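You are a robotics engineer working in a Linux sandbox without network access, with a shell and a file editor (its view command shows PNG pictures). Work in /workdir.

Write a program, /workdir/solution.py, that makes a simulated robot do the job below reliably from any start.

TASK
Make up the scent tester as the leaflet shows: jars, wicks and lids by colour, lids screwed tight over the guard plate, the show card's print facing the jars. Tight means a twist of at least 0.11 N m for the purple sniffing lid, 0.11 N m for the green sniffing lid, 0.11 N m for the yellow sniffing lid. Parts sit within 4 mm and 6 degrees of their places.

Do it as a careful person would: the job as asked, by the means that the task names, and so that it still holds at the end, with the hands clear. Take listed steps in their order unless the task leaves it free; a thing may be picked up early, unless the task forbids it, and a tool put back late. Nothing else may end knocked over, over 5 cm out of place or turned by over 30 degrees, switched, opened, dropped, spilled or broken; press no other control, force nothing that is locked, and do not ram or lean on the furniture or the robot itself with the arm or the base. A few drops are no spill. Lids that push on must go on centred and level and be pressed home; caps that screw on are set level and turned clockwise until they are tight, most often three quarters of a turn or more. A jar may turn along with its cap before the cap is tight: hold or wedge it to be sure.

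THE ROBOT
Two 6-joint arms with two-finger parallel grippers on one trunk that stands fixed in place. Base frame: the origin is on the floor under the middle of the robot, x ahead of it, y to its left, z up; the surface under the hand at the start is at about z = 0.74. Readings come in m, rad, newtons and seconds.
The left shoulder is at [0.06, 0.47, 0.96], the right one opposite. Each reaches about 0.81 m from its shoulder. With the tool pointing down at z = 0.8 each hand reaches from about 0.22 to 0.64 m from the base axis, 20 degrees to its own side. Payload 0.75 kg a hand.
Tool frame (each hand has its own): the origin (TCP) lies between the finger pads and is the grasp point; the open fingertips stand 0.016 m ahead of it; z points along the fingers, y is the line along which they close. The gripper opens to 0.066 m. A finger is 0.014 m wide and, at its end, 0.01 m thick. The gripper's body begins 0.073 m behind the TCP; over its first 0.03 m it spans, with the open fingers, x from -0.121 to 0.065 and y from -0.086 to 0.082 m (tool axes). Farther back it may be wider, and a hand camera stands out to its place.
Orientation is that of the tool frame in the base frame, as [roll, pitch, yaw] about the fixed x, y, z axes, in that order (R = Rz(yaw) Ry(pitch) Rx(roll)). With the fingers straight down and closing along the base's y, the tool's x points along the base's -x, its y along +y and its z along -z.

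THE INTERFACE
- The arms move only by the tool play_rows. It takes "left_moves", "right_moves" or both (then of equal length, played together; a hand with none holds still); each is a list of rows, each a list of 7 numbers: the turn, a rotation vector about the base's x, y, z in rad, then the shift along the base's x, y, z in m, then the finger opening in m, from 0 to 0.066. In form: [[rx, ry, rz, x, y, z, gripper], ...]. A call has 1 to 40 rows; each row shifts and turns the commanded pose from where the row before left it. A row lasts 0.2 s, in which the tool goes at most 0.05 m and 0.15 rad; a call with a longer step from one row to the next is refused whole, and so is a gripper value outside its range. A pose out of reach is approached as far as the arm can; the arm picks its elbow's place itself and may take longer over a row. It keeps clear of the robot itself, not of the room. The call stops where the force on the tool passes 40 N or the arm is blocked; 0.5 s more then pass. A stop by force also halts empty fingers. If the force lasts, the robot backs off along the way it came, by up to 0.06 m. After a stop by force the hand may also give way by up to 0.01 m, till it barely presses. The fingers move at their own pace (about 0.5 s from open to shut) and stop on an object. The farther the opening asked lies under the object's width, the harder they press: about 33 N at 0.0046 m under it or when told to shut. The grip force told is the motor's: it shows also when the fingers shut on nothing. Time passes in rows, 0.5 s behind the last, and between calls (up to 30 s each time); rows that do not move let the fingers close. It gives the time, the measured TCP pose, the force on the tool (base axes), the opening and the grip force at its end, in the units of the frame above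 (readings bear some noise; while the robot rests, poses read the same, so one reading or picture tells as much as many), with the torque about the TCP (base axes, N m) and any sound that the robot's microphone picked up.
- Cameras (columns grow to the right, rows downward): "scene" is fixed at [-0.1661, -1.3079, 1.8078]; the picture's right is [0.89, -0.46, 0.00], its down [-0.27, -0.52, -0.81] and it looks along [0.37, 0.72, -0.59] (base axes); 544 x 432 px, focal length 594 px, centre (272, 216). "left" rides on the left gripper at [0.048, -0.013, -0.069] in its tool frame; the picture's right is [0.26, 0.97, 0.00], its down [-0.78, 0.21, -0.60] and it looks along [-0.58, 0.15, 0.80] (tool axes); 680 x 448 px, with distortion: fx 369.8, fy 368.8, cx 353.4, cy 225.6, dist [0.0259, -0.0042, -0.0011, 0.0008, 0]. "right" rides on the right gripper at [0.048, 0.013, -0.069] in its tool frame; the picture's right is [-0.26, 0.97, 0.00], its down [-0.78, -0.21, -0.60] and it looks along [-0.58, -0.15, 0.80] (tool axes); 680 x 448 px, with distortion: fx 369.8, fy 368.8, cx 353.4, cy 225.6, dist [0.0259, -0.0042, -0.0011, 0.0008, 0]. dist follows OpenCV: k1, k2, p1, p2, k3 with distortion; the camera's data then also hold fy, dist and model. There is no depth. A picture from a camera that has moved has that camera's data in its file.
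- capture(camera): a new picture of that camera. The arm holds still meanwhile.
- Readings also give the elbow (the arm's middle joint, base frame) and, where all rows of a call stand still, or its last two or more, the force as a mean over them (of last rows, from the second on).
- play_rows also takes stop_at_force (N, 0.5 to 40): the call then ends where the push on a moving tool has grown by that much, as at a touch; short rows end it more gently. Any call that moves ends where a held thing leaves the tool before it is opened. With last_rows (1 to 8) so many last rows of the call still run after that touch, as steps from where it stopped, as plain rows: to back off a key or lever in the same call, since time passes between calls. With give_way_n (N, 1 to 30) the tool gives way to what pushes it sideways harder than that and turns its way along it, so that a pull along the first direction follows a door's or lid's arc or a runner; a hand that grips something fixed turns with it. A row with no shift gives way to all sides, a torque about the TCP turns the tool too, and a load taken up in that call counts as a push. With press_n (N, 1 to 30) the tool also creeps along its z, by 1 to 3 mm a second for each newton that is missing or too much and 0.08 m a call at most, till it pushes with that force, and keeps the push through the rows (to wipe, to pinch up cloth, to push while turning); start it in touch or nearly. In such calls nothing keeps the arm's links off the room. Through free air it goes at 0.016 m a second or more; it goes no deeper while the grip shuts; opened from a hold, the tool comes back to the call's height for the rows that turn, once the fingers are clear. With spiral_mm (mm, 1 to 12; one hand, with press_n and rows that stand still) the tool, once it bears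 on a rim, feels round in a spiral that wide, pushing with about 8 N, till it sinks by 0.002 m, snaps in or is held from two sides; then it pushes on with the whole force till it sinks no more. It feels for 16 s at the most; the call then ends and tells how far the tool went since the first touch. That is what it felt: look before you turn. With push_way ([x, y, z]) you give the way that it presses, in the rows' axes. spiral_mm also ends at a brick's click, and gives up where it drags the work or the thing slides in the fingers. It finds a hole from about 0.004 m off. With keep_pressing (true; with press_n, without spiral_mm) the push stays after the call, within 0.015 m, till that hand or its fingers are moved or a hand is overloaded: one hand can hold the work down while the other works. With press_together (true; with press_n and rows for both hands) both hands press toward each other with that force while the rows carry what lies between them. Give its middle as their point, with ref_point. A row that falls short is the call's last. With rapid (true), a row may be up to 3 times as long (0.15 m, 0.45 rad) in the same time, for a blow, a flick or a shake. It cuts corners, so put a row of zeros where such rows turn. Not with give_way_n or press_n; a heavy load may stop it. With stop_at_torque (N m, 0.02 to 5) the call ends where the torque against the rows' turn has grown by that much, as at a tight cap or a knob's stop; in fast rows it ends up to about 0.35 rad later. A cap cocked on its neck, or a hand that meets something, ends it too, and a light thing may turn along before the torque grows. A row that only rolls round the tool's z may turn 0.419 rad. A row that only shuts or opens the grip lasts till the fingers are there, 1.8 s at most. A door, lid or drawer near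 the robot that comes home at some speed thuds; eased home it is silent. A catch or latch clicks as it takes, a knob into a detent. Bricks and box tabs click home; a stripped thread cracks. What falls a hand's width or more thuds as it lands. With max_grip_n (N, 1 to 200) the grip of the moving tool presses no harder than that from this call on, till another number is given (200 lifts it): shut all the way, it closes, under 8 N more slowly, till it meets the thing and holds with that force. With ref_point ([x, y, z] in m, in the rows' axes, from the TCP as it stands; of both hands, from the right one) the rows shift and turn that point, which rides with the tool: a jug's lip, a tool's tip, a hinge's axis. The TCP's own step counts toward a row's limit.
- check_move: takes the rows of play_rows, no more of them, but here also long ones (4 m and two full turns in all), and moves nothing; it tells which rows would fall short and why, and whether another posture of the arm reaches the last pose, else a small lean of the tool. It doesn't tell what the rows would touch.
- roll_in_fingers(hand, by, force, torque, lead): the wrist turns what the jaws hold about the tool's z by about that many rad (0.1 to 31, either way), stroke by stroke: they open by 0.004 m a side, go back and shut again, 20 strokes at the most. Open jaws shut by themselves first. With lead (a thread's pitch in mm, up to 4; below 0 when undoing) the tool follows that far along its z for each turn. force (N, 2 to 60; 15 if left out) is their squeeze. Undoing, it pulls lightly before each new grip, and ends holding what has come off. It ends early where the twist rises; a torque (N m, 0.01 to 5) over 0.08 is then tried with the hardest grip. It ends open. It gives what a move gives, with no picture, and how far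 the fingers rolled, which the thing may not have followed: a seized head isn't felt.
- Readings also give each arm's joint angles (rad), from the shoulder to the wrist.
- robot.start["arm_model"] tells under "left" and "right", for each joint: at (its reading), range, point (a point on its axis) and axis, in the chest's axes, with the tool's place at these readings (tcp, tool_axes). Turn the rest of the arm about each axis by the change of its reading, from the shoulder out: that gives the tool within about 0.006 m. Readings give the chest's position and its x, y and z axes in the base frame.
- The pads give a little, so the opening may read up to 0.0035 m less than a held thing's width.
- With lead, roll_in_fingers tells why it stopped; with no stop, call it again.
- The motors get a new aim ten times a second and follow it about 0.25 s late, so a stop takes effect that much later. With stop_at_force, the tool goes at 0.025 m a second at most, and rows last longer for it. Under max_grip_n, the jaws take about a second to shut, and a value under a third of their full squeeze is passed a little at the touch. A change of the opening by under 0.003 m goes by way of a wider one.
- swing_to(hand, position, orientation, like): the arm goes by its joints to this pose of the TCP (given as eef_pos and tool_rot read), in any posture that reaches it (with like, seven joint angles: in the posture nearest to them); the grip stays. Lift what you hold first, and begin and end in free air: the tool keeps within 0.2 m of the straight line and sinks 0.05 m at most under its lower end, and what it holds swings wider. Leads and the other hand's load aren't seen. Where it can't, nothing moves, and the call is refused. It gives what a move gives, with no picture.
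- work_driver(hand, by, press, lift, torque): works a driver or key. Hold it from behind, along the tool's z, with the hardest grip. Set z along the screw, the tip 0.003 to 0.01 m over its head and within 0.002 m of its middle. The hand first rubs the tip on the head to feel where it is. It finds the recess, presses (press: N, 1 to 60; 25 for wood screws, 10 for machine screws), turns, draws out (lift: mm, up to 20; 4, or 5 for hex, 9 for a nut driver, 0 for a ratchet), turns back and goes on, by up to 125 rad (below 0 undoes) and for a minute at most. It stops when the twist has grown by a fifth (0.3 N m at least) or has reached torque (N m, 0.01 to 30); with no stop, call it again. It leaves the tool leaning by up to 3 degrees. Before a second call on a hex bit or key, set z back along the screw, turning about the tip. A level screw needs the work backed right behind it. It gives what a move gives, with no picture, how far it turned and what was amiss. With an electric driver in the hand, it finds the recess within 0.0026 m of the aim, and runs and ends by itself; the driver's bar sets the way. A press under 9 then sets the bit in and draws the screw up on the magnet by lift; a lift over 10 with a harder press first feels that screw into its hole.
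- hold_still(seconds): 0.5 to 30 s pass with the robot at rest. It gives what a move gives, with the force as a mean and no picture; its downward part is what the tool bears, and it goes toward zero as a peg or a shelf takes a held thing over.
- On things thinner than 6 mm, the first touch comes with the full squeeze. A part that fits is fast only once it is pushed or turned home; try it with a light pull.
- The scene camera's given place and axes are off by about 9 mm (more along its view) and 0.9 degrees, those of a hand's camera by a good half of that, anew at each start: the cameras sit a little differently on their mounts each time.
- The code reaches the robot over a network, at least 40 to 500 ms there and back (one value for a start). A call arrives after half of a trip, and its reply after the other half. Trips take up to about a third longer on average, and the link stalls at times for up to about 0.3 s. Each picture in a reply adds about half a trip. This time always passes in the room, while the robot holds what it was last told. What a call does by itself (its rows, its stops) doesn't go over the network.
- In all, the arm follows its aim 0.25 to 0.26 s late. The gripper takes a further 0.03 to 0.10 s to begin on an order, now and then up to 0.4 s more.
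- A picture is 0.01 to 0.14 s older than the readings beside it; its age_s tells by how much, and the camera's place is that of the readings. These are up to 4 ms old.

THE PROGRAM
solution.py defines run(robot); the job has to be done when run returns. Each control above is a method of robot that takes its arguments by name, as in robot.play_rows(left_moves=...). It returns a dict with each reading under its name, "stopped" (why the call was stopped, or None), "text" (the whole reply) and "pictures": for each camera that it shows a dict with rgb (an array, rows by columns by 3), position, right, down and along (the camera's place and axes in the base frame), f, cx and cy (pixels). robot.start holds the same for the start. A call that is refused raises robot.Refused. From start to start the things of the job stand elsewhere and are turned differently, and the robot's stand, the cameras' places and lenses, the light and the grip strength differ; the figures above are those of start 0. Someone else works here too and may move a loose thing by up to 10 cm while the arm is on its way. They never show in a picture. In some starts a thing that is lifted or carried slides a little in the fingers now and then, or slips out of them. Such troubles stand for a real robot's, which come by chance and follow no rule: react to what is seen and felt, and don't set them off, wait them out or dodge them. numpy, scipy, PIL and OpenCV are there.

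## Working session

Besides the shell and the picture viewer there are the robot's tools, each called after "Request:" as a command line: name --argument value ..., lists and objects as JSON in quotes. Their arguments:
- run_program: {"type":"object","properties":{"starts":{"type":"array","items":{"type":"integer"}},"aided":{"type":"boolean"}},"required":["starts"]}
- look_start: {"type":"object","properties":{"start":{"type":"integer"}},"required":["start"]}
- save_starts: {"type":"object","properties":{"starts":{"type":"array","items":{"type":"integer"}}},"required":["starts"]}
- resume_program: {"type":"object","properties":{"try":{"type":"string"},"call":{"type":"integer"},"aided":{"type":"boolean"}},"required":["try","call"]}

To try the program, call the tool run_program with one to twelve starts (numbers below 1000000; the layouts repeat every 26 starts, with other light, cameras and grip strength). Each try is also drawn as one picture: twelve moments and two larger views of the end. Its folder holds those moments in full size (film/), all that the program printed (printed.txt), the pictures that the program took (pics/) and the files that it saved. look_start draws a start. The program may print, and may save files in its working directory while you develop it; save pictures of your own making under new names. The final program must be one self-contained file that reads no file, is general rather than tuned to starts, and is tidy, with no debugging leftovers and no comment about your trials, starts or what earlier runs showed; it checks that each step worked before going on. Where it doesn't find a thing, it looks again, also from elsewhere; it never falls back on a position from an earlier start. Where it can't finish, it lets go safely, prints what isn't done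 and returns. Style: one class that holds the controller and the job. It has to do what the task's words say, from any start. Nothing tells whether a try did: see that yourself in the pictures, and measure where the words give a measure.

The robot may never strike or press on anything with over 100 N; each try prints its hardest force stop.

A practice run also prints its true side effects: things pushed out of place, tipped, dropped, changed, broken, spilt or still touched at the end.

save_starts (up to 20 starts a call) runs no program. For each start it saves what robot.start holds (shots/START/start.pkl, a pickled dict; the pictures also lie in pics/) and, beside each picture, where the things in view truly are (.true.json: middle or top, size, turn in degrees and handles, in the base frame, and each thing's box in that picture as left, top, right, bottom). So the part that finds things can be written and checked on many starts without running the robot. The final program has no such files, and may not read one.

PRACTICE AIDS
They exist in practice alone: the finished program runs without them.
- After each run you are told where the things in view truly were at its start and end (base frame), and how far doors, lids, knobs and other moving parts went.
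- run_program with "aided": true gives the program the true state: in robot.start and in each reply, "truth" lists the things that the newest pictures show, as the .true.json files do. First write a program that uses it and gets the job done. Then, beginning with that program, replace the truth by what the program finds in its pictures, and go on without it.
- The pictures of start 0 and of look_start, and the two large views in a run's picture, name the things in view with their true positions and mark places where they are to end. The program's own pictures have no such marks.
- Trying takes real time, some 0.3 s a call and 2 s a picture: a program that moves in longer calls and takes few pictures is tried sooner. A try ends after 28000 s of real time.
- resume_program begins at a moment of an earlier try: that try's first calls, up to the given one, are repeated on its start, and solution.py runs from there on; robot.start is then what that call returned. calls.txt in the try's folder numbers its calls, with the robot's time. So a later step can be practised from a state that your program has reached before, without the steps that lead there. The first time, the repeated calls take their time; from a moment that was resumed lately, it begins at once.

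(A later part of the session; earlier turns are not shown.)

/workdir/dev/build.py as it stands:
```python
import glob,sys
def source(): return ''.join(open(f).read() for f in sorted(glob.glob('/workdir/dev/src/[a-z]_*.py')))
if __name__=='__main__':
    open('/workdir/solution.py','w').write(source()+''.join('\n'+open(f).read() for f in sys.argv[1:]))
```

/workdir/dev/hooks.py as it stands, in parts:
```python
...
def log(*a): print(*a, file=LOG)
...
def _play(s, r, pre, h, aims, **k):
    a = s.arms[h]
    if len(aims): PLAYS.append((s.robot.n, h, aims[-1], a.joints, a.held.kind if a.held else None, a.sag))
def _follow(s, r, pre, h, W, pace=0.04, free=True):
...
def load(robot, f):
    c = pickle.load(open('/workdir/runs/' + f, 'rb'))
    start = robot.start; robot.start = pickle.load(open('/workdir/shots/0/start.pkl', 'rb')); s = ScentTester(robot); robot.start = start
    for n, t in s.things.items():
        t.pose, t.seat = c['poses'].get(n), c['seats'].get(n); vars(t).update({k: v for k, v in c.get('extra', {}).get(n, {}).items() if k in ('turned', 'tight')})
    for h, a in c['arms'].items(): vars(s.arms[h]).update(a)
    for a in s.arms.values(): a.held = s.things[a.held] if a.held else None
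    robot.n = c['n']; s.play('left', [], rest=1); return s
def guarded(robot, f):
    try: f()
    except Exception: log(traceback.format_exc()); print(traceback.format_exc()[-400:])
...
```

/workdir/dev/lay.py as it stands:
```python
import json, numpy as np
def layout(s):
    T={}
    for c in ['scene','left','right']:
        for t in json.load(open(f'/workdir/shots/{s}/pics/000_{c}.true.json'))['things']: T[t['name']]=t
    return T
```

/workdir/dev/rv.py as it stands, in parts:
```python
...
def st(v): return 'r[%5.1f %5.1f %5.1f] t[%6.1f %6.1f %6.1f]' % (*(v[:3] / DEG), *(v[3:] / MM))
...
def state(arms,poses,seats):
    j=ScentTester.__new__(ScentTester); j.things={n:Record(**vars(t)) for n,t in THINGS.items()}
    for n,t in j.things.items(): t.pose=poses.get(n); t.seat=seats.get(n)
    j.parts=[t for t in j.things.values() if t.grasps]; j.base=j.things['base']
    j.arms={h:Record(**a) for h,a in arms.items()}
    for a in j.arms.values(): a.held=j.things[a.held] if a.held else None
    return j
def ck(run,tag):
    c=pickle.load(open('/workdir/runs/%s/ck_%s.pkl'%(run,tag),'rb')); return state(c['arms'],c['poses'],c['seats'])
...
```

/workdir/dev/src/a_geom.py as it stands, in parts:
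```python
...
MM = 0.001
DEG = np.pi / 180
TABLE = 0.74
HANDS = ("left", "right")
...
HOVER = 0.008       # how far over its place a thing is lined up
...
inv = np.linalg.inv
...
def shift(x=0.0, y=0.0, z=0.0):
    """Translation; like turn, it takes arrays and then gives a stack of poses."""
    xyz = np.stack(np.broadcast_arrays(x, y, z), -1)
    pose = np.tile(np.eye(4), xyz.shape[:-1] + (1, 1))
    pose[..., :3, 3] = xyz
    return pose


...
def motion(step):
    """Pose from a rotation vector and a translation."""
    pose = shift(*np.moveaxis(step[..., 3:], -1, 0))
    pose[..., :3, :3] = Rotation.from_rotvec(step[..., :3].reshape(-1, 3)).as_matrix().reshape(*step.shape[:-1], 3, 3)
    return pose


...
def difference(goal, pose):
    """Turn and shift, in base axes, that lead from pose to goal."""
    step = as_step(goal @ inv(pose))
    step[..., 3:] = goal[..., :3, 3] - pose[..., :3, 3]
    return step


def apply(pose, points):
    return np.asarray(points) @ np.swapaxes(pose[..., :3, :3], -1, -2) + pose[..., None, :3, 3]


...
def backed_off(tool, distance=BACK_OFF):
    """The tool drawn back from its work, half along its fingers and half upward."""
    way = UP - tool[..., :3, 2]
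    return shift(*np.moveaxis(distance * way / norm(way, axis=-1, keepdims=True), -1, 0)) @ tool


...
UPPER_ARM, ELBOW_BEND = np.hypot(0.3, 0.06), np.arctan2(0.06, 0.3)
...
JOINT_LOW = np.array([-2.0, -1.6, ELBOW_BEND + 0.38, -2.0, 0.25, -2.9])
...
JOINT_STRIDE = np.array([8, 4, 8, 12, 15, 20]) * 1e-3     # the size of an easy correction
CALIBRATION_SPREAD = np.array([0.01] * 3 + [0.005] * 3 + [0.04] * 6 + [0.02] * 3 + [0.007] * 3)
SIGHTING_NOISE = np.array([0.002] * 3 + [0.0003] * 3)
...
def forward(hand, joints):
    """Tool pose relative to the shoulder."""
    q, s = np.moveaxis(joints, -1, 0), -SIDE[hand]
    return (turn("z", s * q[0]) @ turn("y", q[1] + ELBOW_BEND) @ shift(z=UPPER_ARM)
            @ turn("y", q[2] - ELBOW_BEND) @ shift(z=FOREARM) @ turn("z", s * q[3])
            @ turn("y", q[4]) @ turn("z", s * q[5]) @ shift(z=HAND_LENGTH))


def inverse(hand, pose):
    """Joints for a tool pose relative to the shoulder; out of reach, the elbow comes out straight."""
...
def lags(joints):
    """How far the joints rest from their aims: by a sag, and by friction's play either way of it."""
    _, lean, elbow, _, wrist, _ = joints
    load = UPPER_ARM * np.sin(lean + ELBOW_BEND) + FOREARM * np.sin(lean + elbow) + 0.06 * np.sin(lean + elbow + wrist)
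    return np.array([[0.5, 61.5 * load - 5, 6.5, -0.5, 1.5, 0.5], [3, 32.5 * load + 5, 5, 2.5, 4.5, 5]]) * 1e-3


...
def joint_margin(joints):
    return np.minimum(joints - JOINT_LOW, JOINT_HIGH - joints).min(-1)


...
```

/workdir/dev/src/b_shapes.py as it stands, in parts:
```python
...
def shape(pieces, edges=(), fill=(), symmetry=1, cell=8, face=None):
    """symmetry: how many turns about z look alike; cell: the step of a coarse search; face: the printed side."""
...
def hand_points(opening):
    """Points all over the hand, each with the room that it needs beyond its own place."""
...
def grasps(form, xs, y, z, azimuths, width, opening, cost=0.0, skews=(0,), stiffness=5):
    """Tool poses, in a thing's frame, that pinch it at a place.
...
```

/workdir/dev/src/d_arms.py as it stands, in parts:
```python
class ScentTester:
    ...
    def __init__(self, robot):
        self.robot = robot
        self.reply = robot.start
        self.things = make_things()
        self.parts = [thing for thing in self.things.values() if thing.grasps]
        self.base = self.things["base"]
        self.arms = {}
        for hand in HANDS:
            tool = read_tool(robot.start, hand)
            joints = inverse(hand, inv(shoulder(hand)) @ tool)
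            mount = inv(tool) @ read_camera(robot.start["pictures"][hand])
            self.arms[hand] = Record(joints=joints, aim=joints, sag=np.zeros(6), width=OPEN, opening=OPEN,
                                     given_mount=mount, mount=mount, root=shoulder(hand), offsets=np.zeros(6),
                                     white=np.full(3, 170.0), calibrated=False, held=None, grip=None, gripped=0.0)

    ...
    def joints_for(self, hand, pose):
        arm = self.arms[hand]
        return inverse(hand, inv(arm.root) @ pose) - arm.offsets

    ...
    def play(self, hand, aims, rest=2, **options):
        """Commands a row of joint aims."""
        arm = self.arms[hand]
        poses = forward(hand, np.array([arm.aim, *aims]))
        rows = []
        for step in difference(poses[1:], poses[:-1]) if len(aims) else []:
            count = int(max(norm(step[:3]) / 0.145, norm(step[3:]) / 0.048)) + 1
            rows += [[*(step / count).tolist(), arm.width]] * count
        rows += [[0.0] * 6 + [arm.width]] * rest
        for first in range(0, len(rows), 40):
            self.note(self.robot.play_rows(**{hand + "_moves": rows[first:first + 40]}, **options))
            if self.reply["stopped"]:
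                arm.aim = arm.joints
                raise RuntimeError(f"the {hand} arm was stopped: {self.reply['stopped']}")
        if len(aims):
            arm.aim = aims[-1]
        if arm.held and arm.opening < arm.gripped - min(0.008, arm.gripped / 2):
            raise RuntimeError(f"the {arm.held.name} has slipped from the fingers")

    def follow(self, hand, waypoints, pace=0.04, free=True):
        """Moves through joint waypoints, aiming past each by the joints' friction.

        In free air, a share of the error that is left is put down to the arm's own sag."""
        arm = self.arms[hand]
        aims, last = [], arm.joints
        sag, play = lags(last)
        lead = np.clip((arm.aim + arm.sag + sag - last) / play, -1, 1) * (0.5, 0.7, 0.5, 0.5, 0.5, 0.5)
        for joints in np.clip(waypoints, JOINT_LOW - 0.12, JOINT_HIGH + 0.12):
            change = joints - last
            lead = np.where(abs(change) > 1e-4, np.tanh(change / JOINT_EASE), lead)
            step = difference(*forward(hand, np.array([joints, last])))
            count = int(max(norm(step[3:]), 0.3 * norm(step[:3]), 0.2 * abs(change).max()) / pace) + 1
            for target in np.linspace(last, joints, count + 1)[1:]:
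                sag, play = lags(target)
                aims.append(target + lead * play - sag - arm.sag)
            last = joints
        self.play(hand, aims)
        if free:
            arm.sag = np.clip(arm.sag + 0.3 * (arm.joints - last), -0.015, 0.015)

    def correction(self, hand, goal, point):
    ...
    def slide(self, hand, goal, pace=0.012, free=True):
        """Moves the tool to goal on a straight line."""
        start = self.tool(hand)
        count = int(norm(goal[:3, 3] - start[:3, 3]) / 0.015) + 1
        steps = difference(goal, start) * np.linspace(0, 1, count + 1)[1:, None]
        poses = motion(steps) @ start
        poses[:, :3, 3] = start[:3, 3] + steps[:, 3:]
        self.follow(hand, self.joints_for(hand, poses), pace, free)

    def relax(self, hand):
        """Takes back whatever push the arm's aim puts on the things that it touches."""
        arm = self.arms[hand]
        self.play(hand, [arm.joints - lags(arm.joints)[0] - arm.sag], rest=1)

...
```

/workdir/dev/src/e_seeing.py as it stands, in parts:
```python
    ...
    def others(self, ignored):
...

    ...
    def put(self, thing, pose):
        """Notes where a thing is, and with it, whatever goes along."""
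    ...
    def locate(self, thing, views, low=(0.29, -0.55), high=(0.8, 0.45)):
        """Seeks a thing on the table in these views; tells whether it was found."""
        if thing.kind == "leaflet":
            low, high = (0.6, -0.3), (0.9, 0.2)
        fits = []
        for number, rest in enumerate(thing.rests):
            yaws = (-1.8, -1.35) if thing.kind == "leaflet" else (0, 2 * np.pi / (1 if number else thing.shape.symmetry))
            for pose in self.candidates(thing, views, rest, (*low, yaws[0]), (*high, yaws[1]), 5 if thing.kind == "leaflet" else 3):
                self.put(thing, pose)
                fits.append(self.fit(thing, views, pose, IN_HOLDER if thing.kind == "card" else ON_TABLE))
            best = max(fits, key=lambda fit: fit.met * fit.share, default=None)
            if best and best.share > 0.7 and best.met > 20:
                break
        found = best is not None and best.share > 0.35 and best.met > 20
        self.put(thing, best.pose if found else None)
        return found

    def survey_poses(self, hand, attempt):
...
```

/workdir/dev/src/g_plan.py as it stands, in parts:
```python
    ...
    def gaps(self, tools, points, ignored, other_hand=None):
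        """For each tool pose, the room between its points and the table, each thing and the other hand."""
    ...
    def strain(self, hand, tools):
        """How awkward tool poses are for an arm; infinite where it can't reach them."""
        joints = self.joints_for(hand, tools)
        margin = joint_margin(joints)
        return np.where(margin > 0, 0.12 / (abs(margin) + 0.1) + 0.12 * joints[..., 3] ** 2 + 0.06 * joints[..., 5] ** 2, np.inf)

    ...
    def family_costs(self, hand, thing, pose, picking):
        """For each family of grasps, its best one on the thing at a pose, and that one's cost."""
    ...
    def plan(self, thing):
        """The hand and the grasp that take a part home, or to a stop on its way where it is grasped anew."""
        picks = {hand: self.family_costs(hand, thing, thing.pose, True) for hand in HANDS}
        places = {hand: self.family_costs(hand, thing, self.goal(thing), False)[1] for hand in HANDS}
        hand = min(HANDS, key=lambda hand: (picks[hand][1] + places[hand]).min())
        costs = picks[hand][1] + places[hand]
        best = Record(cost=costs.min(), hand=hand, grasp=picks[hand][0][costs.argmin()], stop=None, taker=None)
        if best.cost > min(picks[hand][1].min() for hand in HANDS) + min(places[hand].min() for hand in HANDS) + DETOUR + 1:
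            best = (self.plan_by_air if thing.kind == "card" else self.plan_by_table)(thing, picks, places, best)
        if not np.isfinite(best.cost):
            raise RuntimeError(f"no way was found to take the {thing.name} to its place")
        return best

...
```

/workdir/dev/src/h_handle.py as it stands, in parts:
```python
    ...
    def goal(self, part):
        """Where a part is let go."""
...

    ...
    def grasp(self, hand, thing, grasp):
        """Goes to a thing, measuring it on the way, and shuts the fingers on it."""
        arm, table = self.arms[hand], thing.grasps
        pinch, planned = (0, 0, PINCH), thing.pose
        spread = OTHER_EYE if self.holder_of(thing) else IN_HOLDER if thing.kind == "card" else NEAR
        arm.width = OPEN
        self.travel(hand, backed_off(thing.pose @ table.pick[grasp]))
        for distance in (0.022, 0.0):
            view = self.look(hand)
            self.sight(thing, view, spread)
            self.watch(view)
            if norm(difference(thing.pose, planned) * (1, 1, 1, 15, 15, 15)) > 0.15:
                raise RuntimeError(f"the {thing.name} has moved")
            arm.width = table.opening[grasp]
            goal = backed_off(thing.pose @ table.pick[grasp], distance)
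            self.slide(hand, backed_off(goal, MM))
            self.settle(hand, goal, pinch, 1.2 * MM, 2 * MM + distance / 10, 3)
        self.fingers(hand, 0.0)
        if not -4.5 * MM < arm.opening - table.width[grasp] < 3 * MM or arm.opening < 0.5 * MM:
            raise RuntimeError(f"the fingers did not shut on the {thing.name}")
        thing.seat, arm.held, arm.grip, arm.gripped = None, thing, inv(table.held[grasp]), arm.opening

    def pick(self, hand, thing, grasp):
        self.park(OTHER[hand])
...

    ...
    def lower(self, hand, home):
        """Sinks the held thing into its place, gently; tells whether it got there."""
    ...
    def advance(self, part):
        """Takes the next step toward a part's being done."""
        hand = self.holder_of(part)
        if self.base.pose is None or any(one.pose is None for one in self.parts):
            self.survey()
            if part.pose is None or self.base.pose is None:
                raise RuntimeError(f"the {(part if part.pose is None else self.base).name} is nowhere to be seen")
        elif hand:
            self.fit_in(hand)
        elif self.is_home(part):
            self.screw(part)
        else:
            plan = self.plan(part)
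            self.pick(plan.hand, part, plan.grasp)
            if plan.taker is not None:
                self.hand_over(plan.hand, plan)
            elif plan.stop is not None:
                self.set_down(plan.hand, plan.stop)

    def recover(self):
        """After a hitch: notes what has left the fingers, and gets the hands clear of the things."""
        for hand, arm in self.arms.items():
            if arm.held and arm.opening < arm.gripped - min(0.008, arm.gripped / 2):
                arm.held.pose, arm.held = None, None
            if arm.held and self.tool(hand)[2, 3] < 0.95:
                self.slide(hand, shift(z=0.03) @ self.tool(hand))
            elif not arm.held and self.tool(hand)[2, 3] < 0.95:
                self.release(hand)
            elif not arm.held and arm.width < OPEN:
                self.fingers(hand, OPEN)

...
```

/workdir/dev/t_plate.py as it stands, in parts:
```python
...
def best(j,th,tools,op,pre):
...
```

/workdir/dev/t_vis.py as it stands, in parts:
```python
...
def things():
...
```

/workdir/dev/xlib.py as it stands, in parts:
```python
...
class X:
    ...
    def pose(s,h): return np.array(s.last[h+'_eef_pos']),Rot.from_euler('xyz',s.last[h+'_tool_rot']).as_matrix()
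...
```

```bash
cd /workdir/dev; cat > /tmp/a.py <<'E'
import sys; sys.path.insert(0,'/workdir/dev')
from rv import *
np.set_printoptions(linewidth=220,formatter={'float':lambda v:'%5.0f'%v})
P=pickle.load(open('/workdir/runs/018_start1/plays.pkl','rb'))
last=None
for p in P:
    if p[1]!='left': continue
    n,h,aim,q,held,sag=p[:6]
    if len(p)>6 and p[7] and last is not None and (abs(q-last)[[1,2,4]]>0.01).all() and 170<n<440:
        s,pl=lags(q); exp=aim+s-np.sign(aim-la)*pl
        print(n,'q3 %.2f q6 %.1f'%(q[2],q[5]),(q-exp)*1e3,st(difference(forward(h,q),forward(h,exp))))
    last=q; la=aim
E
python3 /tmp/a.py | sed -E 's/ +/ /g'; sed -n '1,3p' /workdir/runs/018_start1/calls.txt | cut -c1-300; ls /workdir/runs/018_start1 | head -30 | tr '\n' ' '
```

```text
171 q3 1.94 q6 -0.1 [ 7 -4 -6 -6 5 9] r[ 0.0 -0.3 -0.1] t[ 0.5 -2.9 2.8]
178 q3 1.92 q6 -0.1 [ -2 6 -6 -3 4 4] r[ 0.2 0.1 0.2] t[ 1.6 0.4 -0.8]
179 q3 0.84 q6 -0.3 [ -1 3 -10 2 9 -2] r[ 0.0 0.2 -0.1] t[ 0.2 -0.2 1.2]
189 q3 0.88 q6 -0.3 [ -1 5 -16 1 9 4] r[ -0.2 -0.0 0.3] t[ 1.4 -1.2 2.4]
192 q3 0.98 q6 -0.9 [ -1 -3 -3 -7 2 2] r[ 0.2 -0.4 -0.1] t[ 1.4 0.8 2.6]
194 q3 0.92 q6 -0.9 [ 2 1 -7 -15 4 8] r[ 0.5 -0.3 -0.1] t[ 0.8 0.2 0.8]
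197 q3 0.88 q6 -0.9 [ 1 -0 -4 -13 3 6] r[ 0.5 -0.3 -0.1] t[ 0.7 0.3 0.7]
201 q3 0.89 q6 -0.9 [ -2 4 2 -11 7 12] r[ 0.7 0.7 0.4] t[ -0.8 3.6 -4.3]
202 q3 1.77 q6 -1.3 [ 3 -34 -10 -5 2 4] r[ -1.3 -1.9 -0.2] t[ 5.0 -5.1 19.2]
213 q3 1.81 q6 -1.3 [ -1 0 -8 -9 4 13] r[ 0.1 -0.0 0.3] t[ 2.0 -0.1 1.6]
216 q3 2.20 q6 0.3 [ -0 0 -11 -2 7 6] r[ 0.1 -0.2 0.3] t[ 1.3 0.1 3.3]
247 q3 1.46 q6 2.5 [ -4 -9 12 2 -4 -3] r[ -0.1 0.0 0.1] t[ -0.4 2.6 1.1]
302 q3 1.43 q6 2.2 [ 2 3 -4 4 -1 -7] r[ -0.2 0.1 -0.4] t[ -0.5 -1.9 -0.5]
305 q3 2.21 q6 0.3 [ -1 1 -1 2 -1 -5] r[ -0.1 -0.0 -0.2] t[ 0.4 -0.3 0.1]
327 q3 1.12 q6 2.5 [ 0 -1 -1 -1 3 -6] r[ 0.1 -0.0 -0.4] t[ -0.1 0.3 0.7]
329 q3 1.14 q6 2.5 [ -2 5 -11 4 4 -10] r[ -0.2 0.1 -0.4] t[ 1.7 -1.1 0.6]
356 q3 1.15 q6 2.5 [ 0 -3 -14 2 4 -1] r[ -0.6 -0.4 -0.0] t[ 2.1 -3.3 5.7]
381 q3 1.10 q6 2.2 [ -1 7 -12 9 9 3] r[ -0.2 0.5 0.3] t[ -0.2 -1.5 -0.2]
384 q3 2.22 q6 0.3 [ 4 5 6 -0 -11 3] r[ -0.0 -0.1 -0.0] t[ 0.9 -1.0 -2.6]
411 q3 0.58 q6 1.6 [ -2 3 -1 3 2 -2] r[ 0.1 0.2 0.0] t[ 0.2 0.6 -1.6]
413 q3 0.61 q6 1.6 [ -2 22 -36 6 21 -0] r[ 0.1 0.5 0.3] t[ 0.7 -0.9 -2.3]
434 q3 0.62 q6 1.6 [ -1 18 -28 2 12 3] r[ -0.0 0.1 0.3] t[ 1.2 -1.4 -2.4]
1 1.6 s swing_to
2 2.4 s swing_to
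3 5.7 s play_rows
calls.txt ck_0036.pkl ck_0054.pkl ck_0065.pkl ck_0076.pkl ck_0086.pkl ck_0098.pkl ck_0105.pkl ck_0125.pkl ck_0134.pkl ck_0145.pkl ck_0152.pkl ck_0168.pkl ck_0178.pkl ck_0191.pkl ck_0201.pkl ck_0215.pkl ck_0226.pkl ck_0245.pkl ck_0304.pkl ck_0313.pkl ck_0325.pkl ck_0383.pkl ck_0393.pkl ck_0409.pkl film film.png log.txt pics plays.pkl 
```

```bash
cd /workdir/dev; cat t_plan.py; cat > /tmp/a.py <<'E'
import sys; sys.path.insert(0,'/workdir/dev')
from rv import *
for run,tag,name in (('018_start0','0163','green wick'),('018_start2','0178','plate')):
    j=ck(run,tag); t=j.things[name]
    print(run,{h:a.offsets/DEG for h,a in j.arms.items()})
    for h in HANDS:
        tools=t.pose@t.grasps.pick; q=j.joints_for(h,tools); m=joint_margin(q)
        c=j.family_costs(h,t,t.pose,True)[1]
        print(h,'reach',(m>0).sum(),'best margin %.2f'%m.max(),'fam',np.isfinite(c).sum(),'places',np.isfinite(j.family_costs(h,t,j.goal(t),False)[1]).sum())
        for i in np.argsort(-m)[:6]:
            g=j.gaps(tools[i:i+1],hand_points(round(t.grasps.opening[i],3)),t)[0]
            print('   m %.2f'%m[i],q[i],'tilt %.0f'%(t.grasps.pick[i][2,0]*-57),'gap %.1f'%(g.min()/MM),(['table']+[o.name for o in j.others(t)])[g.argmin()], 'away %.2f %.2f'%tuple(joint_margin(j.joints_for(h,a)) for a in (backed_off(tools[i]),shift(z=t.guide+1.5*HOVER)@tools[i])))
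E
python3 /tmp/a.py
```

```text
import build,time,sys,pickle
from lay import layout
exec(build.source())
np.set_printoptions(linewidth=200,formatter={'float':lambda v:'%6.2f'%v})
TN={'base':'tester base','card':'teal show card','plate':'guard plate',**{c+' jar':c+' scent jar' for c in COLOURS},**{c+' wick':c+' scent wick' for c in COLOURS},**{c+' lid':c+' sniffing lid' for c in COLOURS}}
def tpose(t): return shift(*t['centre'][:2],TABLE+(.006 if 'card' in t['name'] else 0))@turn('z',t['yaw']*DEG)
def scene(s):
    j=ScentTester(Record(start=pickle.load(open('/workdir/shots/0/start.pkl','rb')))); T=layout(s)
    for n,t in TN.items(): j.things[n].pose=tpose(T[t])
    j.things['holder'].pose=j.things['card'].pose@shift(z=-.006)
    P=np.vstack([apply(t.pose,t.shape.corners) for t in j.others(None)]); pl=apply(j.things['plate'].pose,j.things['plate'].shape.corners); B=j.things['base'].pose
    mid=P[abs(P[:,1]-(B[1,3]-.06))<.21]
    j.things['leaflet'].pose=shift(max(.68,mid[:,0].max()+.015),B[1,3]-.06,TABLE)@turn('z',-np.pi/2)
    j.things['left neighbour'].pose=shift(.55,P[:,1].max()+.05,TABLE); j.things['right neighbour'].pose=shift(.55,P[:,1].min()-.05,TABLE)@np.diag([1,-1,1,1.])
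    for h in HANDS: j.arms[h].joints=j.joints_for(h,shift(0.25, 0.42 * SIDE[h], 1.02) @ pointing_down(0, 0))
    return j
def tilt(T): return round(np.arcsin(-T[2,0])/DEG)
if __name__=='__main__':
  for s in (range(26) if len(sys.argv)<2 else map(int,sys.argv[1:])):
    j=scene(s); out=[]; t0=time.time()
    for th in j.parts:
        n=th.name; txt=n[0]+n.split()[-1][0]+':'
        for k in range(3):
            try: p=j.plan(th)
            except RuntimeError: txt+='FAIL'; break
            txt+='%s%d%s%s'%(p.hand[0].upper(),tilt(th.grasps.held[p.grasp]),'n' if th.grasps.width[p.grasp]<.035 and th.kind!='wick' and th.kind!='card' else '','' if th.grasps.square[p.grasp] else 's')
            if p.taker is not None: txt+='~%d(%.0f)'%(tilt(th.grasps.held[p.taker]),p.cost); break
            if p.stop is None: txt+='(%.0f)'%p.cost; break
            txt+='>'; th.pose=p.stop
        th.pose=j.base.pose@th.home
        if th.kind=='lid':
            try: h,S=j.plan_stroke(th); txt+='@%s%d/%d'%(h[0].upper(),tilt(S[0]),len(S))
            except RuntimeError: txt+='@FAIL'
        out.append(txt)
    print(s,' '.join(out[:7] if 0 else out),'%.0fs'%(time.time()-t0),flush=True)
018_start0 {'left': array([ -0.18,  -0.09,  -0.32,   0.63,  -0.15,   1.12]), 'right': array([ -0.58,  -0.33,   0.15,   2.40,  -0.80,   2.77])}
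left reach 0 best margin -0.01 fam 0 places 5
   m -0.01 [  0.54   1.13   0.86  -0.09   0.24   0.06] tilt 45 gap 30.4 table away -0.05 0.04
   m -0.02 [  0.47   1.17   0.79   0.71   0.39  -0.90] tilt 45 gap 30.4 table away 0.12 0.06
   m -0.03 [  0.62   1.18   0.78  -0.77   0.42   0.92] tilt 45 gap 30.4 table away 0.15 0.05
   m -0.05 [  0.54   1.20   0.67  -0.04   0.50   0.02] tilt 40 gap 31.1 table away 0.15 0.03
   m -0.09 [  0.48   1.24   0.58   0.37   0.61  -0.56] tilt 40 gap 31.1 table away 0.11 -0.02
   m -0.10 [  0.61   1.25   0.55  -0.43   0.63   0.57] tilt 40 gap 31.1 table away 0.10 -0.03
right reach 0 best margin -0.38 fam 0 places 12
   m -0.38 [  0.67   1.38   0.19   0.30   2.00   0.67] tilt -28 gap 2.0 leaflet away -0.38 -0.38
   m -0.38 [  0.68   1.36   0.19   0.21   1.90   0.66] tilt -22 gap 11.2 leaflet away -0.38 -0.38
   m -0.38 [  0.70   1.35   0.19   0.13   1.81   0.66] tilt -15 gap 9.2 leaflet away -0.38 -0.38
   m -0.38 [  0.72   1.35   0.19   0.04   1.72   0.66] tilt -7 gap 9.5 leaflet away -0.38 -0.38
   m -0.38 [  0.74   1.34   0.19  -0.04   1.62   0.68] tilt 0 gap 10.1 leaflet away -0.38 -0.38
   m -0.38 [  0.76   1.34   0.19  -0.13   1.52   0.70] tilt 7 gap 14.7 leaflet away -0.38 -0.38
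018_start2 {'left': array([  0.89,  -0.11,  -0.47,  -1.47,  -2.28,   1.14]), 'right': array([ -0.28,  -0.31,   0.39,  -1.27,   0.35,   0.93])}
left reach 31 best margin 0.14 fam 0 places 78
   m 0.14 [  0.47   1.01   1.12   0.59   0.41   1.51] tilt -25 gap -1.9 table away 0.18 0.20
   m 0.14 [  0.47   1.01   1.12   0.59   0.41  -1.63] tilt 25 gap -1.9 table away 0.18 0.20
   m 0.13 [  0.52   1.02   1.06   0.15   0.47  -1.19] tilt 19 gap -1.9 table away 0.24 0.19
   m 0.13 [  0.52   1.02   1.06   0.15   0.47   1.96] tilt -19 gap -1.9 table away 0.24 0.19
   m 0.13 [  0.43   1.02   1.15   1.04   0.44  -2.09] tilt 30 gap -1.7 table away 0.21 0.19
   m 0.11 [  0.46   1.04   1.03   0.54   0.54  -1.54] tilt 26 gap -1.7 table away 0.26 0.17
right reach 0 best margin -0.28 fam 0 places 48
   m -0.28 [  0.56   1.43   0.30   0.57   0.74  -1.56] tilt 30 gap -1.7 table away 0.00 -0.18
   m -0.34 [  0.53   1.48   0.24   0.79   0.77  -1.74] tilt 35 gap -1.5 table away -0.02 -0.20
   m -0.39 [  0.47   1.44   0.19   0.67   1.34  -1.26] tilt 35 gap -5.4 leaflet away -0.39 -0.39
   m -0.39 [  0.47   1.44   0.19   0.70   1.41  -1.21] tilt 34 gap -7.3 leaflet away -0.39 -0.39
   m -0.39 [  0.46   1.44   0.19   0.72   1.48  -1.17] tilt 34 gap -7.3 leaflet away -0.39 -0.39
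   m -0.39 [  0.45   1.45   0.19   0.75   1.54  -1.13] tilt 33 gap -4.9 leaflet away -0.39 -0.39
```

View /workdir/runs/018_start1/film.png

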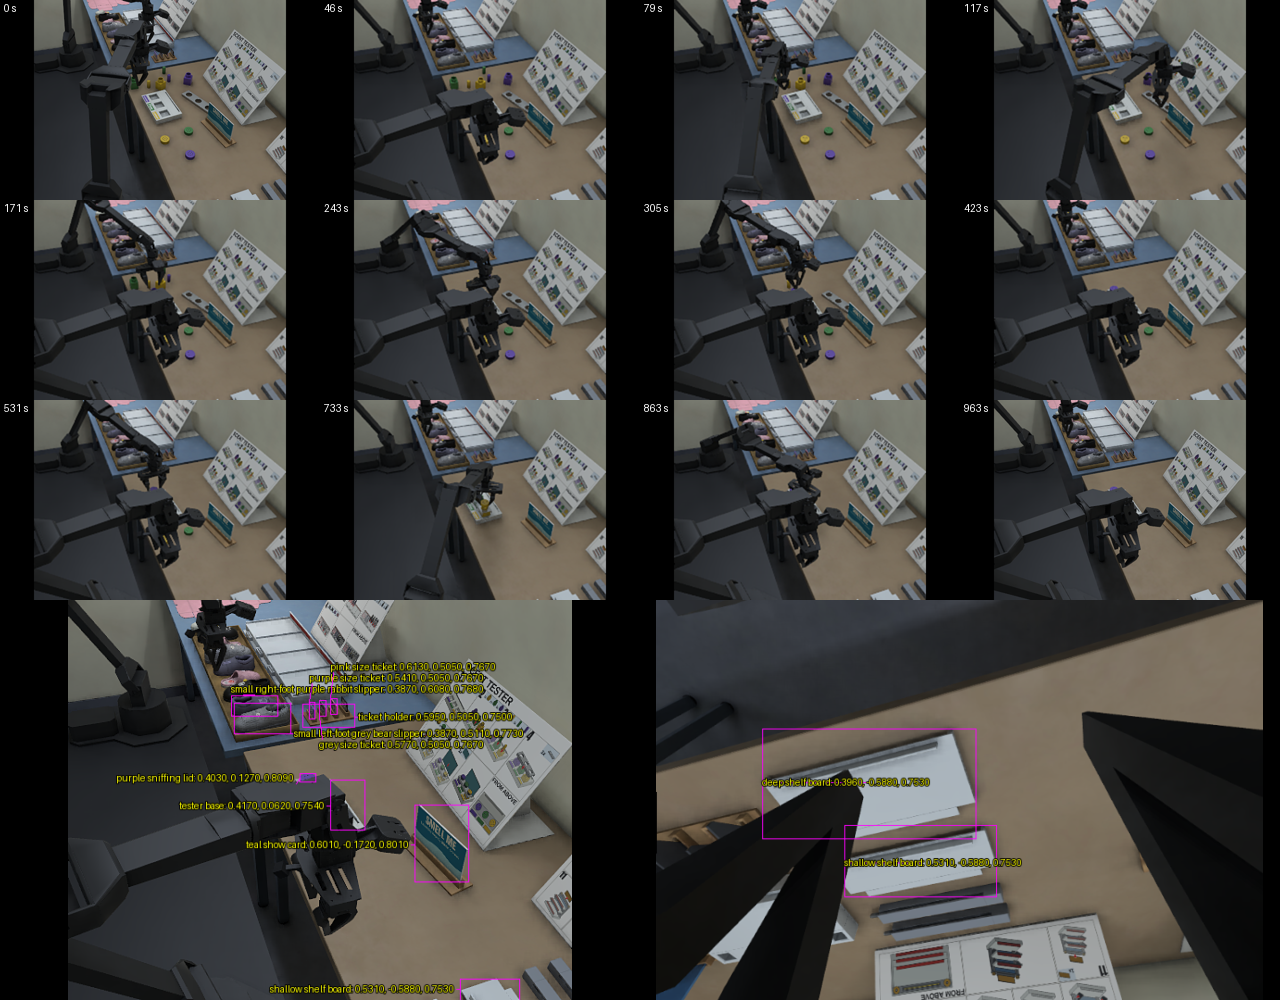

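```bash
cd /workdir/dev; python3 -c "
import pickle
s=pickle.load(open('/workdir/shots/0/start.pkl','rb'))
m=s['arm_model']['left']
print([ (j['range']) for j in (m['joints'] if 'joints' in m else m)])
"; grep -n "JOINT_LOW\|JOINT_HIGH\|joint_margin" src/*.py | cut -c1-170; sed -E 's/ +/ /g' /workdir/runs/018_start1/log.txt | awk '$1>=105 && $1<=121' | cut -c1-130
```

```text
src/a_geom.py:110:JOINT_LOW = np.array([-2.0, -1.6, ELBOW_BEND + 0.38, -2.0, 0.25, -2.9])
src/a_geom.py:111:JOINT_HIGH = np.array([2.0, 1.15, 2.7, 2.0, 2.1, 2.9])
src/a_geom.py:157:def joint_margin(joints):
src/a_geom.py:158:    return np.minimum(joints - JOINT_LOW, JOINT_HIGH - joints).min(-1)
src/d_arms.py:74:        for joints in np.clip(waypoints, JOINT_LOW - 0.12, JOINT_HIGH + 0.12):
src/d_arms.py:138:        end = np.clip(self.joints_for(hand, goal), JOINT_LOW - 0.07, JOINT_HIGH + 0.07)
src/d_arms.py:142:            raised = np.clip(self.joints_for(hand, shift(z=rise) @ ends), JOINT_LOW, JOINT_HIGH)[rise > 0.005]
src/f_calib.py:63:        return tools[(joint_margin(joints) > 0.02) & (abs(joints[:, 3]) < 1.1)]
src/g_plan.py:37:        margin = joint_margin(joints)
src/g_plan.py:44:            cost[joint_margin(self.joints_for(hand, away)) < -0.06] = np.inf
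 105 p36 217.4 slide r[ -0.2 -0.6 0.0] t[ 1.6 -0.5 2.2] Fz -5
 105 p36 217.4 advance CK yellow jar done False cpu 36
 106 p36 221.7 travel left r[ 0.0 0.2 -0.0] t[ 0.0 -1.2 0.3] q[ 0.91 0.91 0.90 0.08 1.21 -0.60]
 107 p37 221.7 sight base share 1.00 met 109 n1 r[ -0.0 0.1 0.1] t[ 0.1 -0.1 0.2]
 107 p37 221.7 measure_held yellow jar share 0.96 met 104 n3 r[ 0.1 0.2 0.2] t[ 0.1 0.1 5.9]
 109 p37 224.6 settle r[ -0.1 0.1 -0.1] t[ -0.3 -0.1 0.8]
 110 p38 224.6 sight base share 1.00 met 110 n1 r[ -0.0 0.1 0.0] t[ -0.0 0.1 -0.3]
 110 p38 224.6 measure_held yellow jar share 0.94 met 102 n2 r[ 0.2 0.1 -0.1] t[ 0.1 -0.0 -0.0]
 110 p38 224.6 settle r[ -0.1 0.0 -0.1] t[ -0.2 -0.2 0.6]
 111 p38 226.7 slide r[ 0.0 0.2 0.1] t[ -1.2 1.3 -4.7] Fz 10
 111 p38 226.7 lower yellow jar False 14.0
 112 p38 228.2 slide r[ -0.1 -0.2 0.1] t[ 0.3 0.5 -0.1] Fz -6
 113 p39 228.2 sight base share 1.00 met 109 n1 r[ 0.0 -0.0 -0.1] t[ 0.1 -0.1 0.2]
 113 p39 228.2 measure_held yellow jar share 0.93 met 100 n2 r[ 0.0 0.0 0.1] t[ -0.0 0.0 0.0]
 118 p39 234.9 settle r[ -0.1 0.0 0.2] t[ -0.4 0.9 -1.5]
 119 p39 236.7 slide r[ 0.1 0.0 0.1] t[ 0.7 -0.2 0.7] Fz 3
 120 p39 238.4 slide r[ -0.0 -0.0 -0.2] t[ -0.2 0.3 -2.5] Fz 5
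 120 p39 238.4 lower yellow jar True 0.5Traceback (most recent call last):
  File "<string>", line 5, in <module>
    print([ (j['range']) for j in (m['joints'] if 'joints' in m else m)])
             ~^^^^^^^^^
TypeError: string indices must be integers, not 'str'
```

```bash
cd /workdir/dev; python3 -c "
import pickle
s=pickle.load(open('/workdir/shots/0/start.pkl','rb'))
print(str(s['arm_model']['left'])[:1200])
"
```

```text
{'at': [0.90024, 0.27105, 0.0, 1.3905, 0.00017, 1.49103, 0.90181], 'range': [[-3.05433, 3.05433], [-1.81514, 1.22173], [0.0, 0.0], [0.03491, 3.10669], [-3.05433, 3.05433], [-1.8326, 2.19911], [-3.05433, 3.05433]], 'point': [[0.06, 0.47, -0.048], [0.06, 0.47, 0.0], [0.06, 0.47, 0.0], [0.1456, 0.3621, 0.2731], [0.2693, 0.2061, 0.255], [0.3312, 0.128, 0.2459], [0.3305, 0.1289, 0.1412]], 'axis': [[0.0, 0.0, -1.0], [0.7835, 0.6214, 0.0], [0.0, 0.0, 0.0], [0.7835, 0.6214, 0.0], [-0.6189, 0.7803, 0.0906], [0.7835, 0.6214, -0.0002], [0.007, -0.0084, 0.9999]], 'slides': [False, False, False, False, False, False, False], 'tcp': [0.3299, 0.1297, 0.0462], 'tool_axes': [[-1.0, -0.0024, 0.0061], [-0.0023, 1.0, 0.0084], [-0.0062, 0.0084, -0.9999]]}
```

```bash
cd /workdir/dev; python3 - <<'E'
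import re
def sub(f,a,b,n=1):
    s=open('src/'+f).read(); assert s.count(a)>=1,(f,a); open('src/'+f,'w').write(s.replace(a,b) if n==0 else s.replace(a,b,n))
sub('a_geom.py','''JOINT_LOW = np.array([-2.0, -1.6, ELBOW_BEND + 0.38, -2.0, 0.25, -2.9])
JOINT_HIGH = np.array([2.0, 1.15, 2.7, 2.0, 2.1, 2.9])
''','''JOINT_LOW = np.array([-2.1, -1.66, ELBOW_BEND + 0.32, -2.1, 0.19, -2.96])
JOINT_HIGH = np.array([2.1, 1.2, 2.76, 2.1, 2.16, 2.96])
''')
sub('a_geom.py','''CALIBRATION_SPREAD =''','''BIAS_LIMIT = np.array([0.02] * 3 + [0.008] * 3)           # how far a command may be trimmed
CALIBRATION_SPREAD =''')
sub('a_geom.py','''def apply(pose, points):''','''def stepped(pose, step):
    """The pose that a turn and shift, in base axes, lead to."""
    result = motion(step) @ pose
    result[..., :3, 3] = pose[..., :3, 3] + step[..., 3:]
    return result


def apply(pose, points):''')
sub('d_arms.py','aim=joints, sag=np.zeros(6),','aim=joints, bias=np.zeros(6),')
sub('d_arms.py','''                arm.aim = arm.joints
''','''                arm.aim, arm.bias = arm.joints, np.zeros(6)
''')
sub('d_arms.py',"In free air, a share of the error that is left is put down to the arm's own sag.","In free air, a share of the error that is left is taken as a bias of the commanded pose.")
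sub('d_arms.py','(arm.aim + arm.sag + sag - last)','(arm.aim + sag - last)')
sub('d_arms.py','JOINT_LOW - 0.12, JOINT_HIGH + 0.12','JOINT_LOW - 0.06, JOINT_HIGH + 0.06')
sub('d_arms.py','aims.append(target + lead * play - sag - arm.sag)','aims.append(target + lead * play - sag)')
sub('d_arms.py','''            arm.sag = np.clip(arm.sag + 0.3 * (arm.joints - last), -0.015, 0.015)
''','''            bias = np.clip(arm.bias + 0.3 * difference(*forward(hand, np.array([arm.joints, last]))), -BIAS_LIMIT, BIAS_LIMIT)
            arm.aim, arm.bias = inverse(hand, stepped(forward(hand, arm.aim), bias - arm.bias)), bias
''')
sub('d_arms.py','''        poses = motion(steps) @ start
        poses[:, :3, 3] = start[:3, 3] + steps[:, 3:]
        self.follow(hand, self.joints_for(hand, poses), pace, free)''','''        self.follow(hand, self.joints_for(hand, stepped(start, steps)), pace, free)''')
sub('d_arms.py','lags(arm.joints)[0] - arm.sag]','lags(arm.joints)[0]]')
sub('d_arms.py','JOINT_LOW - 0.07, JOINT_HIGH + 0.07','JOINT_LOW - 0.01, JOINT_HIGH + 0.01')
sub('d_arms.py','shift(z=rise) @ ends), JOINT_LOW, JOINT_HIGH)','shift(z=rise) @ ends), JOINT_LOW + 0.05, JOINT_HIGH - 0.05)')
sub('f_calib.py','joint_margin(joints) > 0.02','joint_margin(joints) > 0.08')
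sub('g_plan.py','0.12 / (abs(margin) + 0.1)','0.12 / (abs(margin) + 0.04)')
sub('g_plan.py','away)) < -0.06]','away)) < -0.02]')
sub('g_plan.py','''        picks = {hand: self.family_costs(hand, thing, thing.pose, True) for hand in HANDS}
''','''        sunk = max(TABLE - apply(thing.pose, thing.shape.corners)[:, 2].min(), 0)
        picks = {hand: self.family_costs(hand, thing, shift(z=sunk) @ thing.pose, True) for hand in HANDS}
''')
sub('h_handle.py','''        thing.seat, arm.held, arm.grip, arm.gripped = None, thing, inv(table.held[grasp]), arm.opening
''','''        arm.held, arm.grip, arm.gripped = thing, inv(table.held[grasp]), arm.opening
        thing.seat, thing.turned, thing.tight = None, 0.0, False
''')
sub('h_handle.py','''        if self.base.pose is None or any(one.pose is None for one in self.parts):
''','''        if self.unsurveyed or self.base.pose is None or part.pose is None:
''')
sub('h_handle.py','''                arm.held.pose, arm.held = None, None
''','''                arm.held.pose, arm.held, self.unsurveyed = None, None, True
''')
sub('d_arms.py','''        self.arms = {}
''','''        self.unsurveyed = True
        self.arms = {}
''')
sub('e_seeing.py','''        self.put(thing, best.pose if found else None)
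''','''        self.put(thing, best.pose if found else None)
        self.unsurveyed |= not found
''')
sub('e_seeing.py','''                break
        for hand in HANDS:
            side, zone''','''                break
        self.unsurveyed = False
        for hand in HANDS:
            side, zone''')
s=open('hooks.py').read()
s=s.replace('a.held else None, a.sag))','a.held else None, a.bias))').replace("    robot.n = c['n'];","    s.unsurveyed = False\n    robot.n = c['n'];")
s=s.replace("    for a in s.arms.values(): a.held = s.things[a.held] if a.held else None\n","    for a in s.arms.values():\n        a.held = s.things[a.held] if a.held else None\n        if hasattr(a, 'sag'): a.aim = a.aim + a.sag\n")
open('hooks.py','w').write(s)
s=open('rv.py').read().replace("    j.arms={h:","    j.unsurveyed=False; j.arms={h:"); open('rv.py','w').write(s)
E
cat > /tmp/a.py <<'E'
import sys; sys.path.insert(0,'/workdir/dev')
from rv import *
for run,tag,name in (('018_start0','0163','green wick'),('018_start2','0178','plate')):
    j=ck(run,tag); t=j.things[name]; p=j.plan(t); print(p.cost,p.hand,p.stop is None,j.joints_for(p.hand,t.pose@t.grasps.pick[p.grasp]))
E
python3 /tmp/a.py; (python3 t_plan.py 0 1 2 3 4 5 6 7 8 9 10 11 12 > /tmp/p1.txt & python3 t_plan.py 13 14 15 16 17 18 19 20 21 22 23 24 25 > /tmp/p2.txt; wait); cat /tmp/p1.txt /tmp/p2.txt
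```

```text
5.9160290422191 left True [  0.54   1.13   0.86  -0.09   0.24   0.06]
7.669005934073432 left False [  0.52   1.16   0.69   0.05   0.90  -1.03]
0 pj:L38(4) gj:R30(3) yj:L7>R7(1) pw:L23(2) gw:L52(6) yw:L7>R7(1) pp:R7ns>R7(1) pl:R7(1)@R7/29 gl:R0(0)@R0/51 yl:R0(0)@R0/51 cc:R7(1) 6s
1 pj:L15(2) gj:L0(1) yj:L7(1) pw:L7(1) gw:L7(1) yw:L7(1) pp:L30(3) pl:R30(2)@L0/51 gl:R15(1)@L0/51 yl:R7(1)@R0/51 cc:R30(3) 2s
2 pj:L0(1) gj:L7(1) yj:L23(2) pw:L-7(1) gw:L7(1) yw:L15(2) pp:L15ns>L7(1) pl:R30(2)@L0/51 gl:R15(1)@L0/51 yl:R7(1)@R7/31 cc:R38(3) 3s
3 pj:L30(3) gj:L23(3) yj:L23(2) pw:L30(3) gw:L38(4) yw:L23(2) pp:R7ns>R7(1) pl:R0(0)@R0/51 gl:R15(1)@R0/51 yl:R15(1)@R15/17 cc:R0s(2) 4s
4 pj:L30n(5) gj:L23(3) yj:L38(4) pw:L30(3) gw:L23(2) yw:L7(2) pp:L23ns>L15(1) pl:R0(1)@R0/51 gl:R7(1)@R7/31 yl:R15(1)@L7/25 cc:R52s~23(12) 6s
5 pj:L52n(8) gj:L7>R7(2) yj:L30(3) pw:L7>R15(2) gw:L38(4) yw:L23(2) pp:R-30ns>R7(1) pl:R15(1)@R23/18 gl:R7(1)@R0/48 yl:R0(0)@R0/51 cc:R7s(7) 6s
6 pj:L23(2) gj:R23(2) yj:L7>R0(1) pw:L15(2) gw:L30(3) yw:L7>R7(1) pp:L15ns>R7(1) pl:R7(1)@R15/23 gl:R15(1)@R0/51 yl:R0(0)@R0/51 cc:R15(1) 7s
7 pj:L30(3) gj:L15(2) yj:L0(1) pw:L30(3) gw:L15(2) yw:L7(1) pp:L7ns>L15(1) pl:R7(1)@R7/29 gl:R7(1)@R7/29 yl:R7(1)@L0/51 cc:R7(1) 3s
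8 pj:L38(5) gj:L23(3) yj:L15>R0(1) pw:L30(3) gw:L23(2) yw:L0>R7(2) pp:R-15ns>R0(1) pl:R7(1)@L15/27 gl:R7(1)@R0/51 yl:R0(0)@R0/51 cc:R-30s(4) 7s
9 pj:L30n(4) gj:R15(2) yj:L7>R7(1) pw:L15(2) gw:L30(3) yw:R38(4) pp:L30ns>R23(2) pl:R7(1)@R0/51 gl:R7(1)@R0/51 yl:R0(0)@R0/51 cc:R15s(3) 6s
10 pj:L30(3) gj:L15(2) yj:L15(2) pw:L23(3) gw:L15(2) yw:L7(1) pp:L15ns>L23(2) pl:R0(0)@R0/51 gl:R15(1)@R0/51 yl:R7(1)@L15/25 cc:R-7(1) 4s
11 pj:L30(3) gj:L23(2) yj:L7>R15(2) pw:L23(2) gw:L45(5) yw:L38(4) pp:R23(5) pl:R7(1)@L0/51 gl:R7(1)@R0/51 yl:R0(1)@R0/51 cc:R23(2) 5s
12 pj:L23(2) gj:L23(2) yj:L7>R0(1) pw:L7(2) gw:L15(2) yw:L30(3) pp:L30ns>R7(1) pl:R23(1)@L7/31 gl:R7(1)@R15/23 yl:R0(1)@R0/51 cc:R23(2) 7s
13 pj:L30(3) gj:L15(2) yj:L30(4) pw:L7(1) gw:L15(2) yw:L30(3) pp:R15ns>R7(1) pl:R23(1)@L0/51 gl:R7(1)@R15/24 yl:R0(1)@R0/51 cc:R23(2) 7s
14 pj:R30n(4) gj:R7(1) yj:L23>R7(1) pw:R23(2) gw:L23>R7(1) yw:L38(4) pp:R7ns>R7(1) pl:R0(0)@R0/51 gl:R0(1)@R0/51 yl:R0(1)@R0/51 cc:R0s(1) 6s
15 pj:L15(2) gj:L0(1) yj:L0(1) pw:L7(2) gw:L30(3) yw:L7(1) pp:L23(2) pl:R30(2)@L0/51 gl:R15(1)@L0/51 yl:R7(1)@L0/51 cc:R23(2) 2s
16 pj:L38n(6) gj:R23(2) yj:L15(2) pw:L38(4) gw:L23(3) yw:L7(2) pp:R15ns>L15(2) pl:R7(1)@R7/25 gl:R7(1)@R0/51 yl:R0(0)@R0/51 cc:R0(1) 6s
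17 pj:L45n(7) gj:L23(3) yj:L0>R23(2) pw:L15(2) gw:L23(2) yw:L38(3) pp:L15ns>R23(2) pl:R0(0)@R0/51 gl:R7(1)@R0/51 yl:R15(1)@R15/19 cc:R-22~23(6) 6s
18 pj:L23>R0(1) gj:R7(2) yj:L23(3) pw:L7>R7(1) gw:L30(3) yw:L15(2) pp:R15ns>R7(1) pl:R0(1)@R0/51 gl:R15(1)@R0/51 yl:R15(1)@R15/19 cc:R0(1) 6s
19 pj:R7(2) gj:L-22(2) yj:L7(2) pw:L30(3) gw:L38(4) yw:L7(1) pp:R-15ns>R0(1) pl:R-7(1)@R0/51 gl:R15(1)@R0/51 yl:R7(1)@L0/51 cc:R0(1) 5s
20 pj:L23(2) gj:L30n(4) yj:L15>R0(1) pw:L15(2) gw:L30(3) yw:R7(1) pp:R-15ns>R0(1) pl:R7(1)@R15/23 gl:R7(1)@R0/51 yl:R0(0)@R0/51 cc:R15(1) 7s
21 pj:L15(2) gj:L15(2) yj:L30(4) pw:L7(1) gw:L23(2) yw:L23(3) pp:R7ns>L15(1) pl:R30(2)@L0/51 gl:R23(1)@L15/19 yl:R7(1)@R0/51 cc:R30(2) 6s
22 pj:L45(5) gj:R15(2) yj:R15(2) pw:L38(3) gw:L45(5) yw:R30(3) pp:R-30ns>R7(1) pl:R-7(0)@R0/51 gl:R0(0)@R0/51 yl:R0(1)@R0/51 cc:R0(1) 4s
23 pj:L7(2) gj:L15(2) yj:L30n(4) pw:L7(1) gw:L30(3) yw:L30(3) pp:R45ns>L7(1) pl:R15(1)@L0/51 gl:R7(1)@R0/51 yl:R0(0)@R0/51 cc:R7(1) 5s
24 pj:L38(4) gj:R23(2) yj:L7>R0(1) pw:L23(2) gw:L38(4) yw:L0>R7(1) pp:R15ns>R7(1) pl:R7(1)@R15/27 gl:R0(1)@R0/51 yl:R0(0)@R0/51 cc:R15(1) 5s
25 pj:L45n(8) gj:L30(3) yj:L30>R15(2) pw:L15(2) gw:L30(3) yw:R30(3) pp:R38(4) pl:R0(0)@R0/51 gl:R7(0)@R0/51 yl:R0(1)@R0/51 cc:R0s~30(6) 4s
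```

```bash
cd /workdir/dev; python3 build.py hooks.py; cat > sumry.sh <<'E'
#!/bin/bash
# usage: sumry.sh RUNNO
for d in /workdir/runs/$1_start*; do echo "== $(basename $d) $(tail -1 $d/calls.txt | cut -d' ' -f1-3)"; grep -E '^!!|STOP|SOUND|Error|lower.*False' $d/log.txt | sed -E 's/ +/ /g' | cut -c1-130 | head -${2:-12}; done
E
cat > lg.sh <<'E'
#!/bin/bash
# usage: lg.sh RUN FROM TO [exclude-regex]
sed -E 's/ +/ /g; s/^ //; s/\[ /[/g; s/-0\.0\b/0/g; s/ 0\.0\b/ 0/g; s/\[0\.0\b/[0/g' /workdir/runs/$1/log.txt | awk -v a=$2 -v b=$3 '($1+0>=a && $1+0<=b)||(($1=="!!"||$1=="STOP"||$1=="SOUND") && $2>=a && $2<=b)' | grep -vE "${4:-XXXX}" | cut -d' ' -f1,2,4- | cut -c1-150
E
chmod +x *.sh
```

```text
(no output)
```

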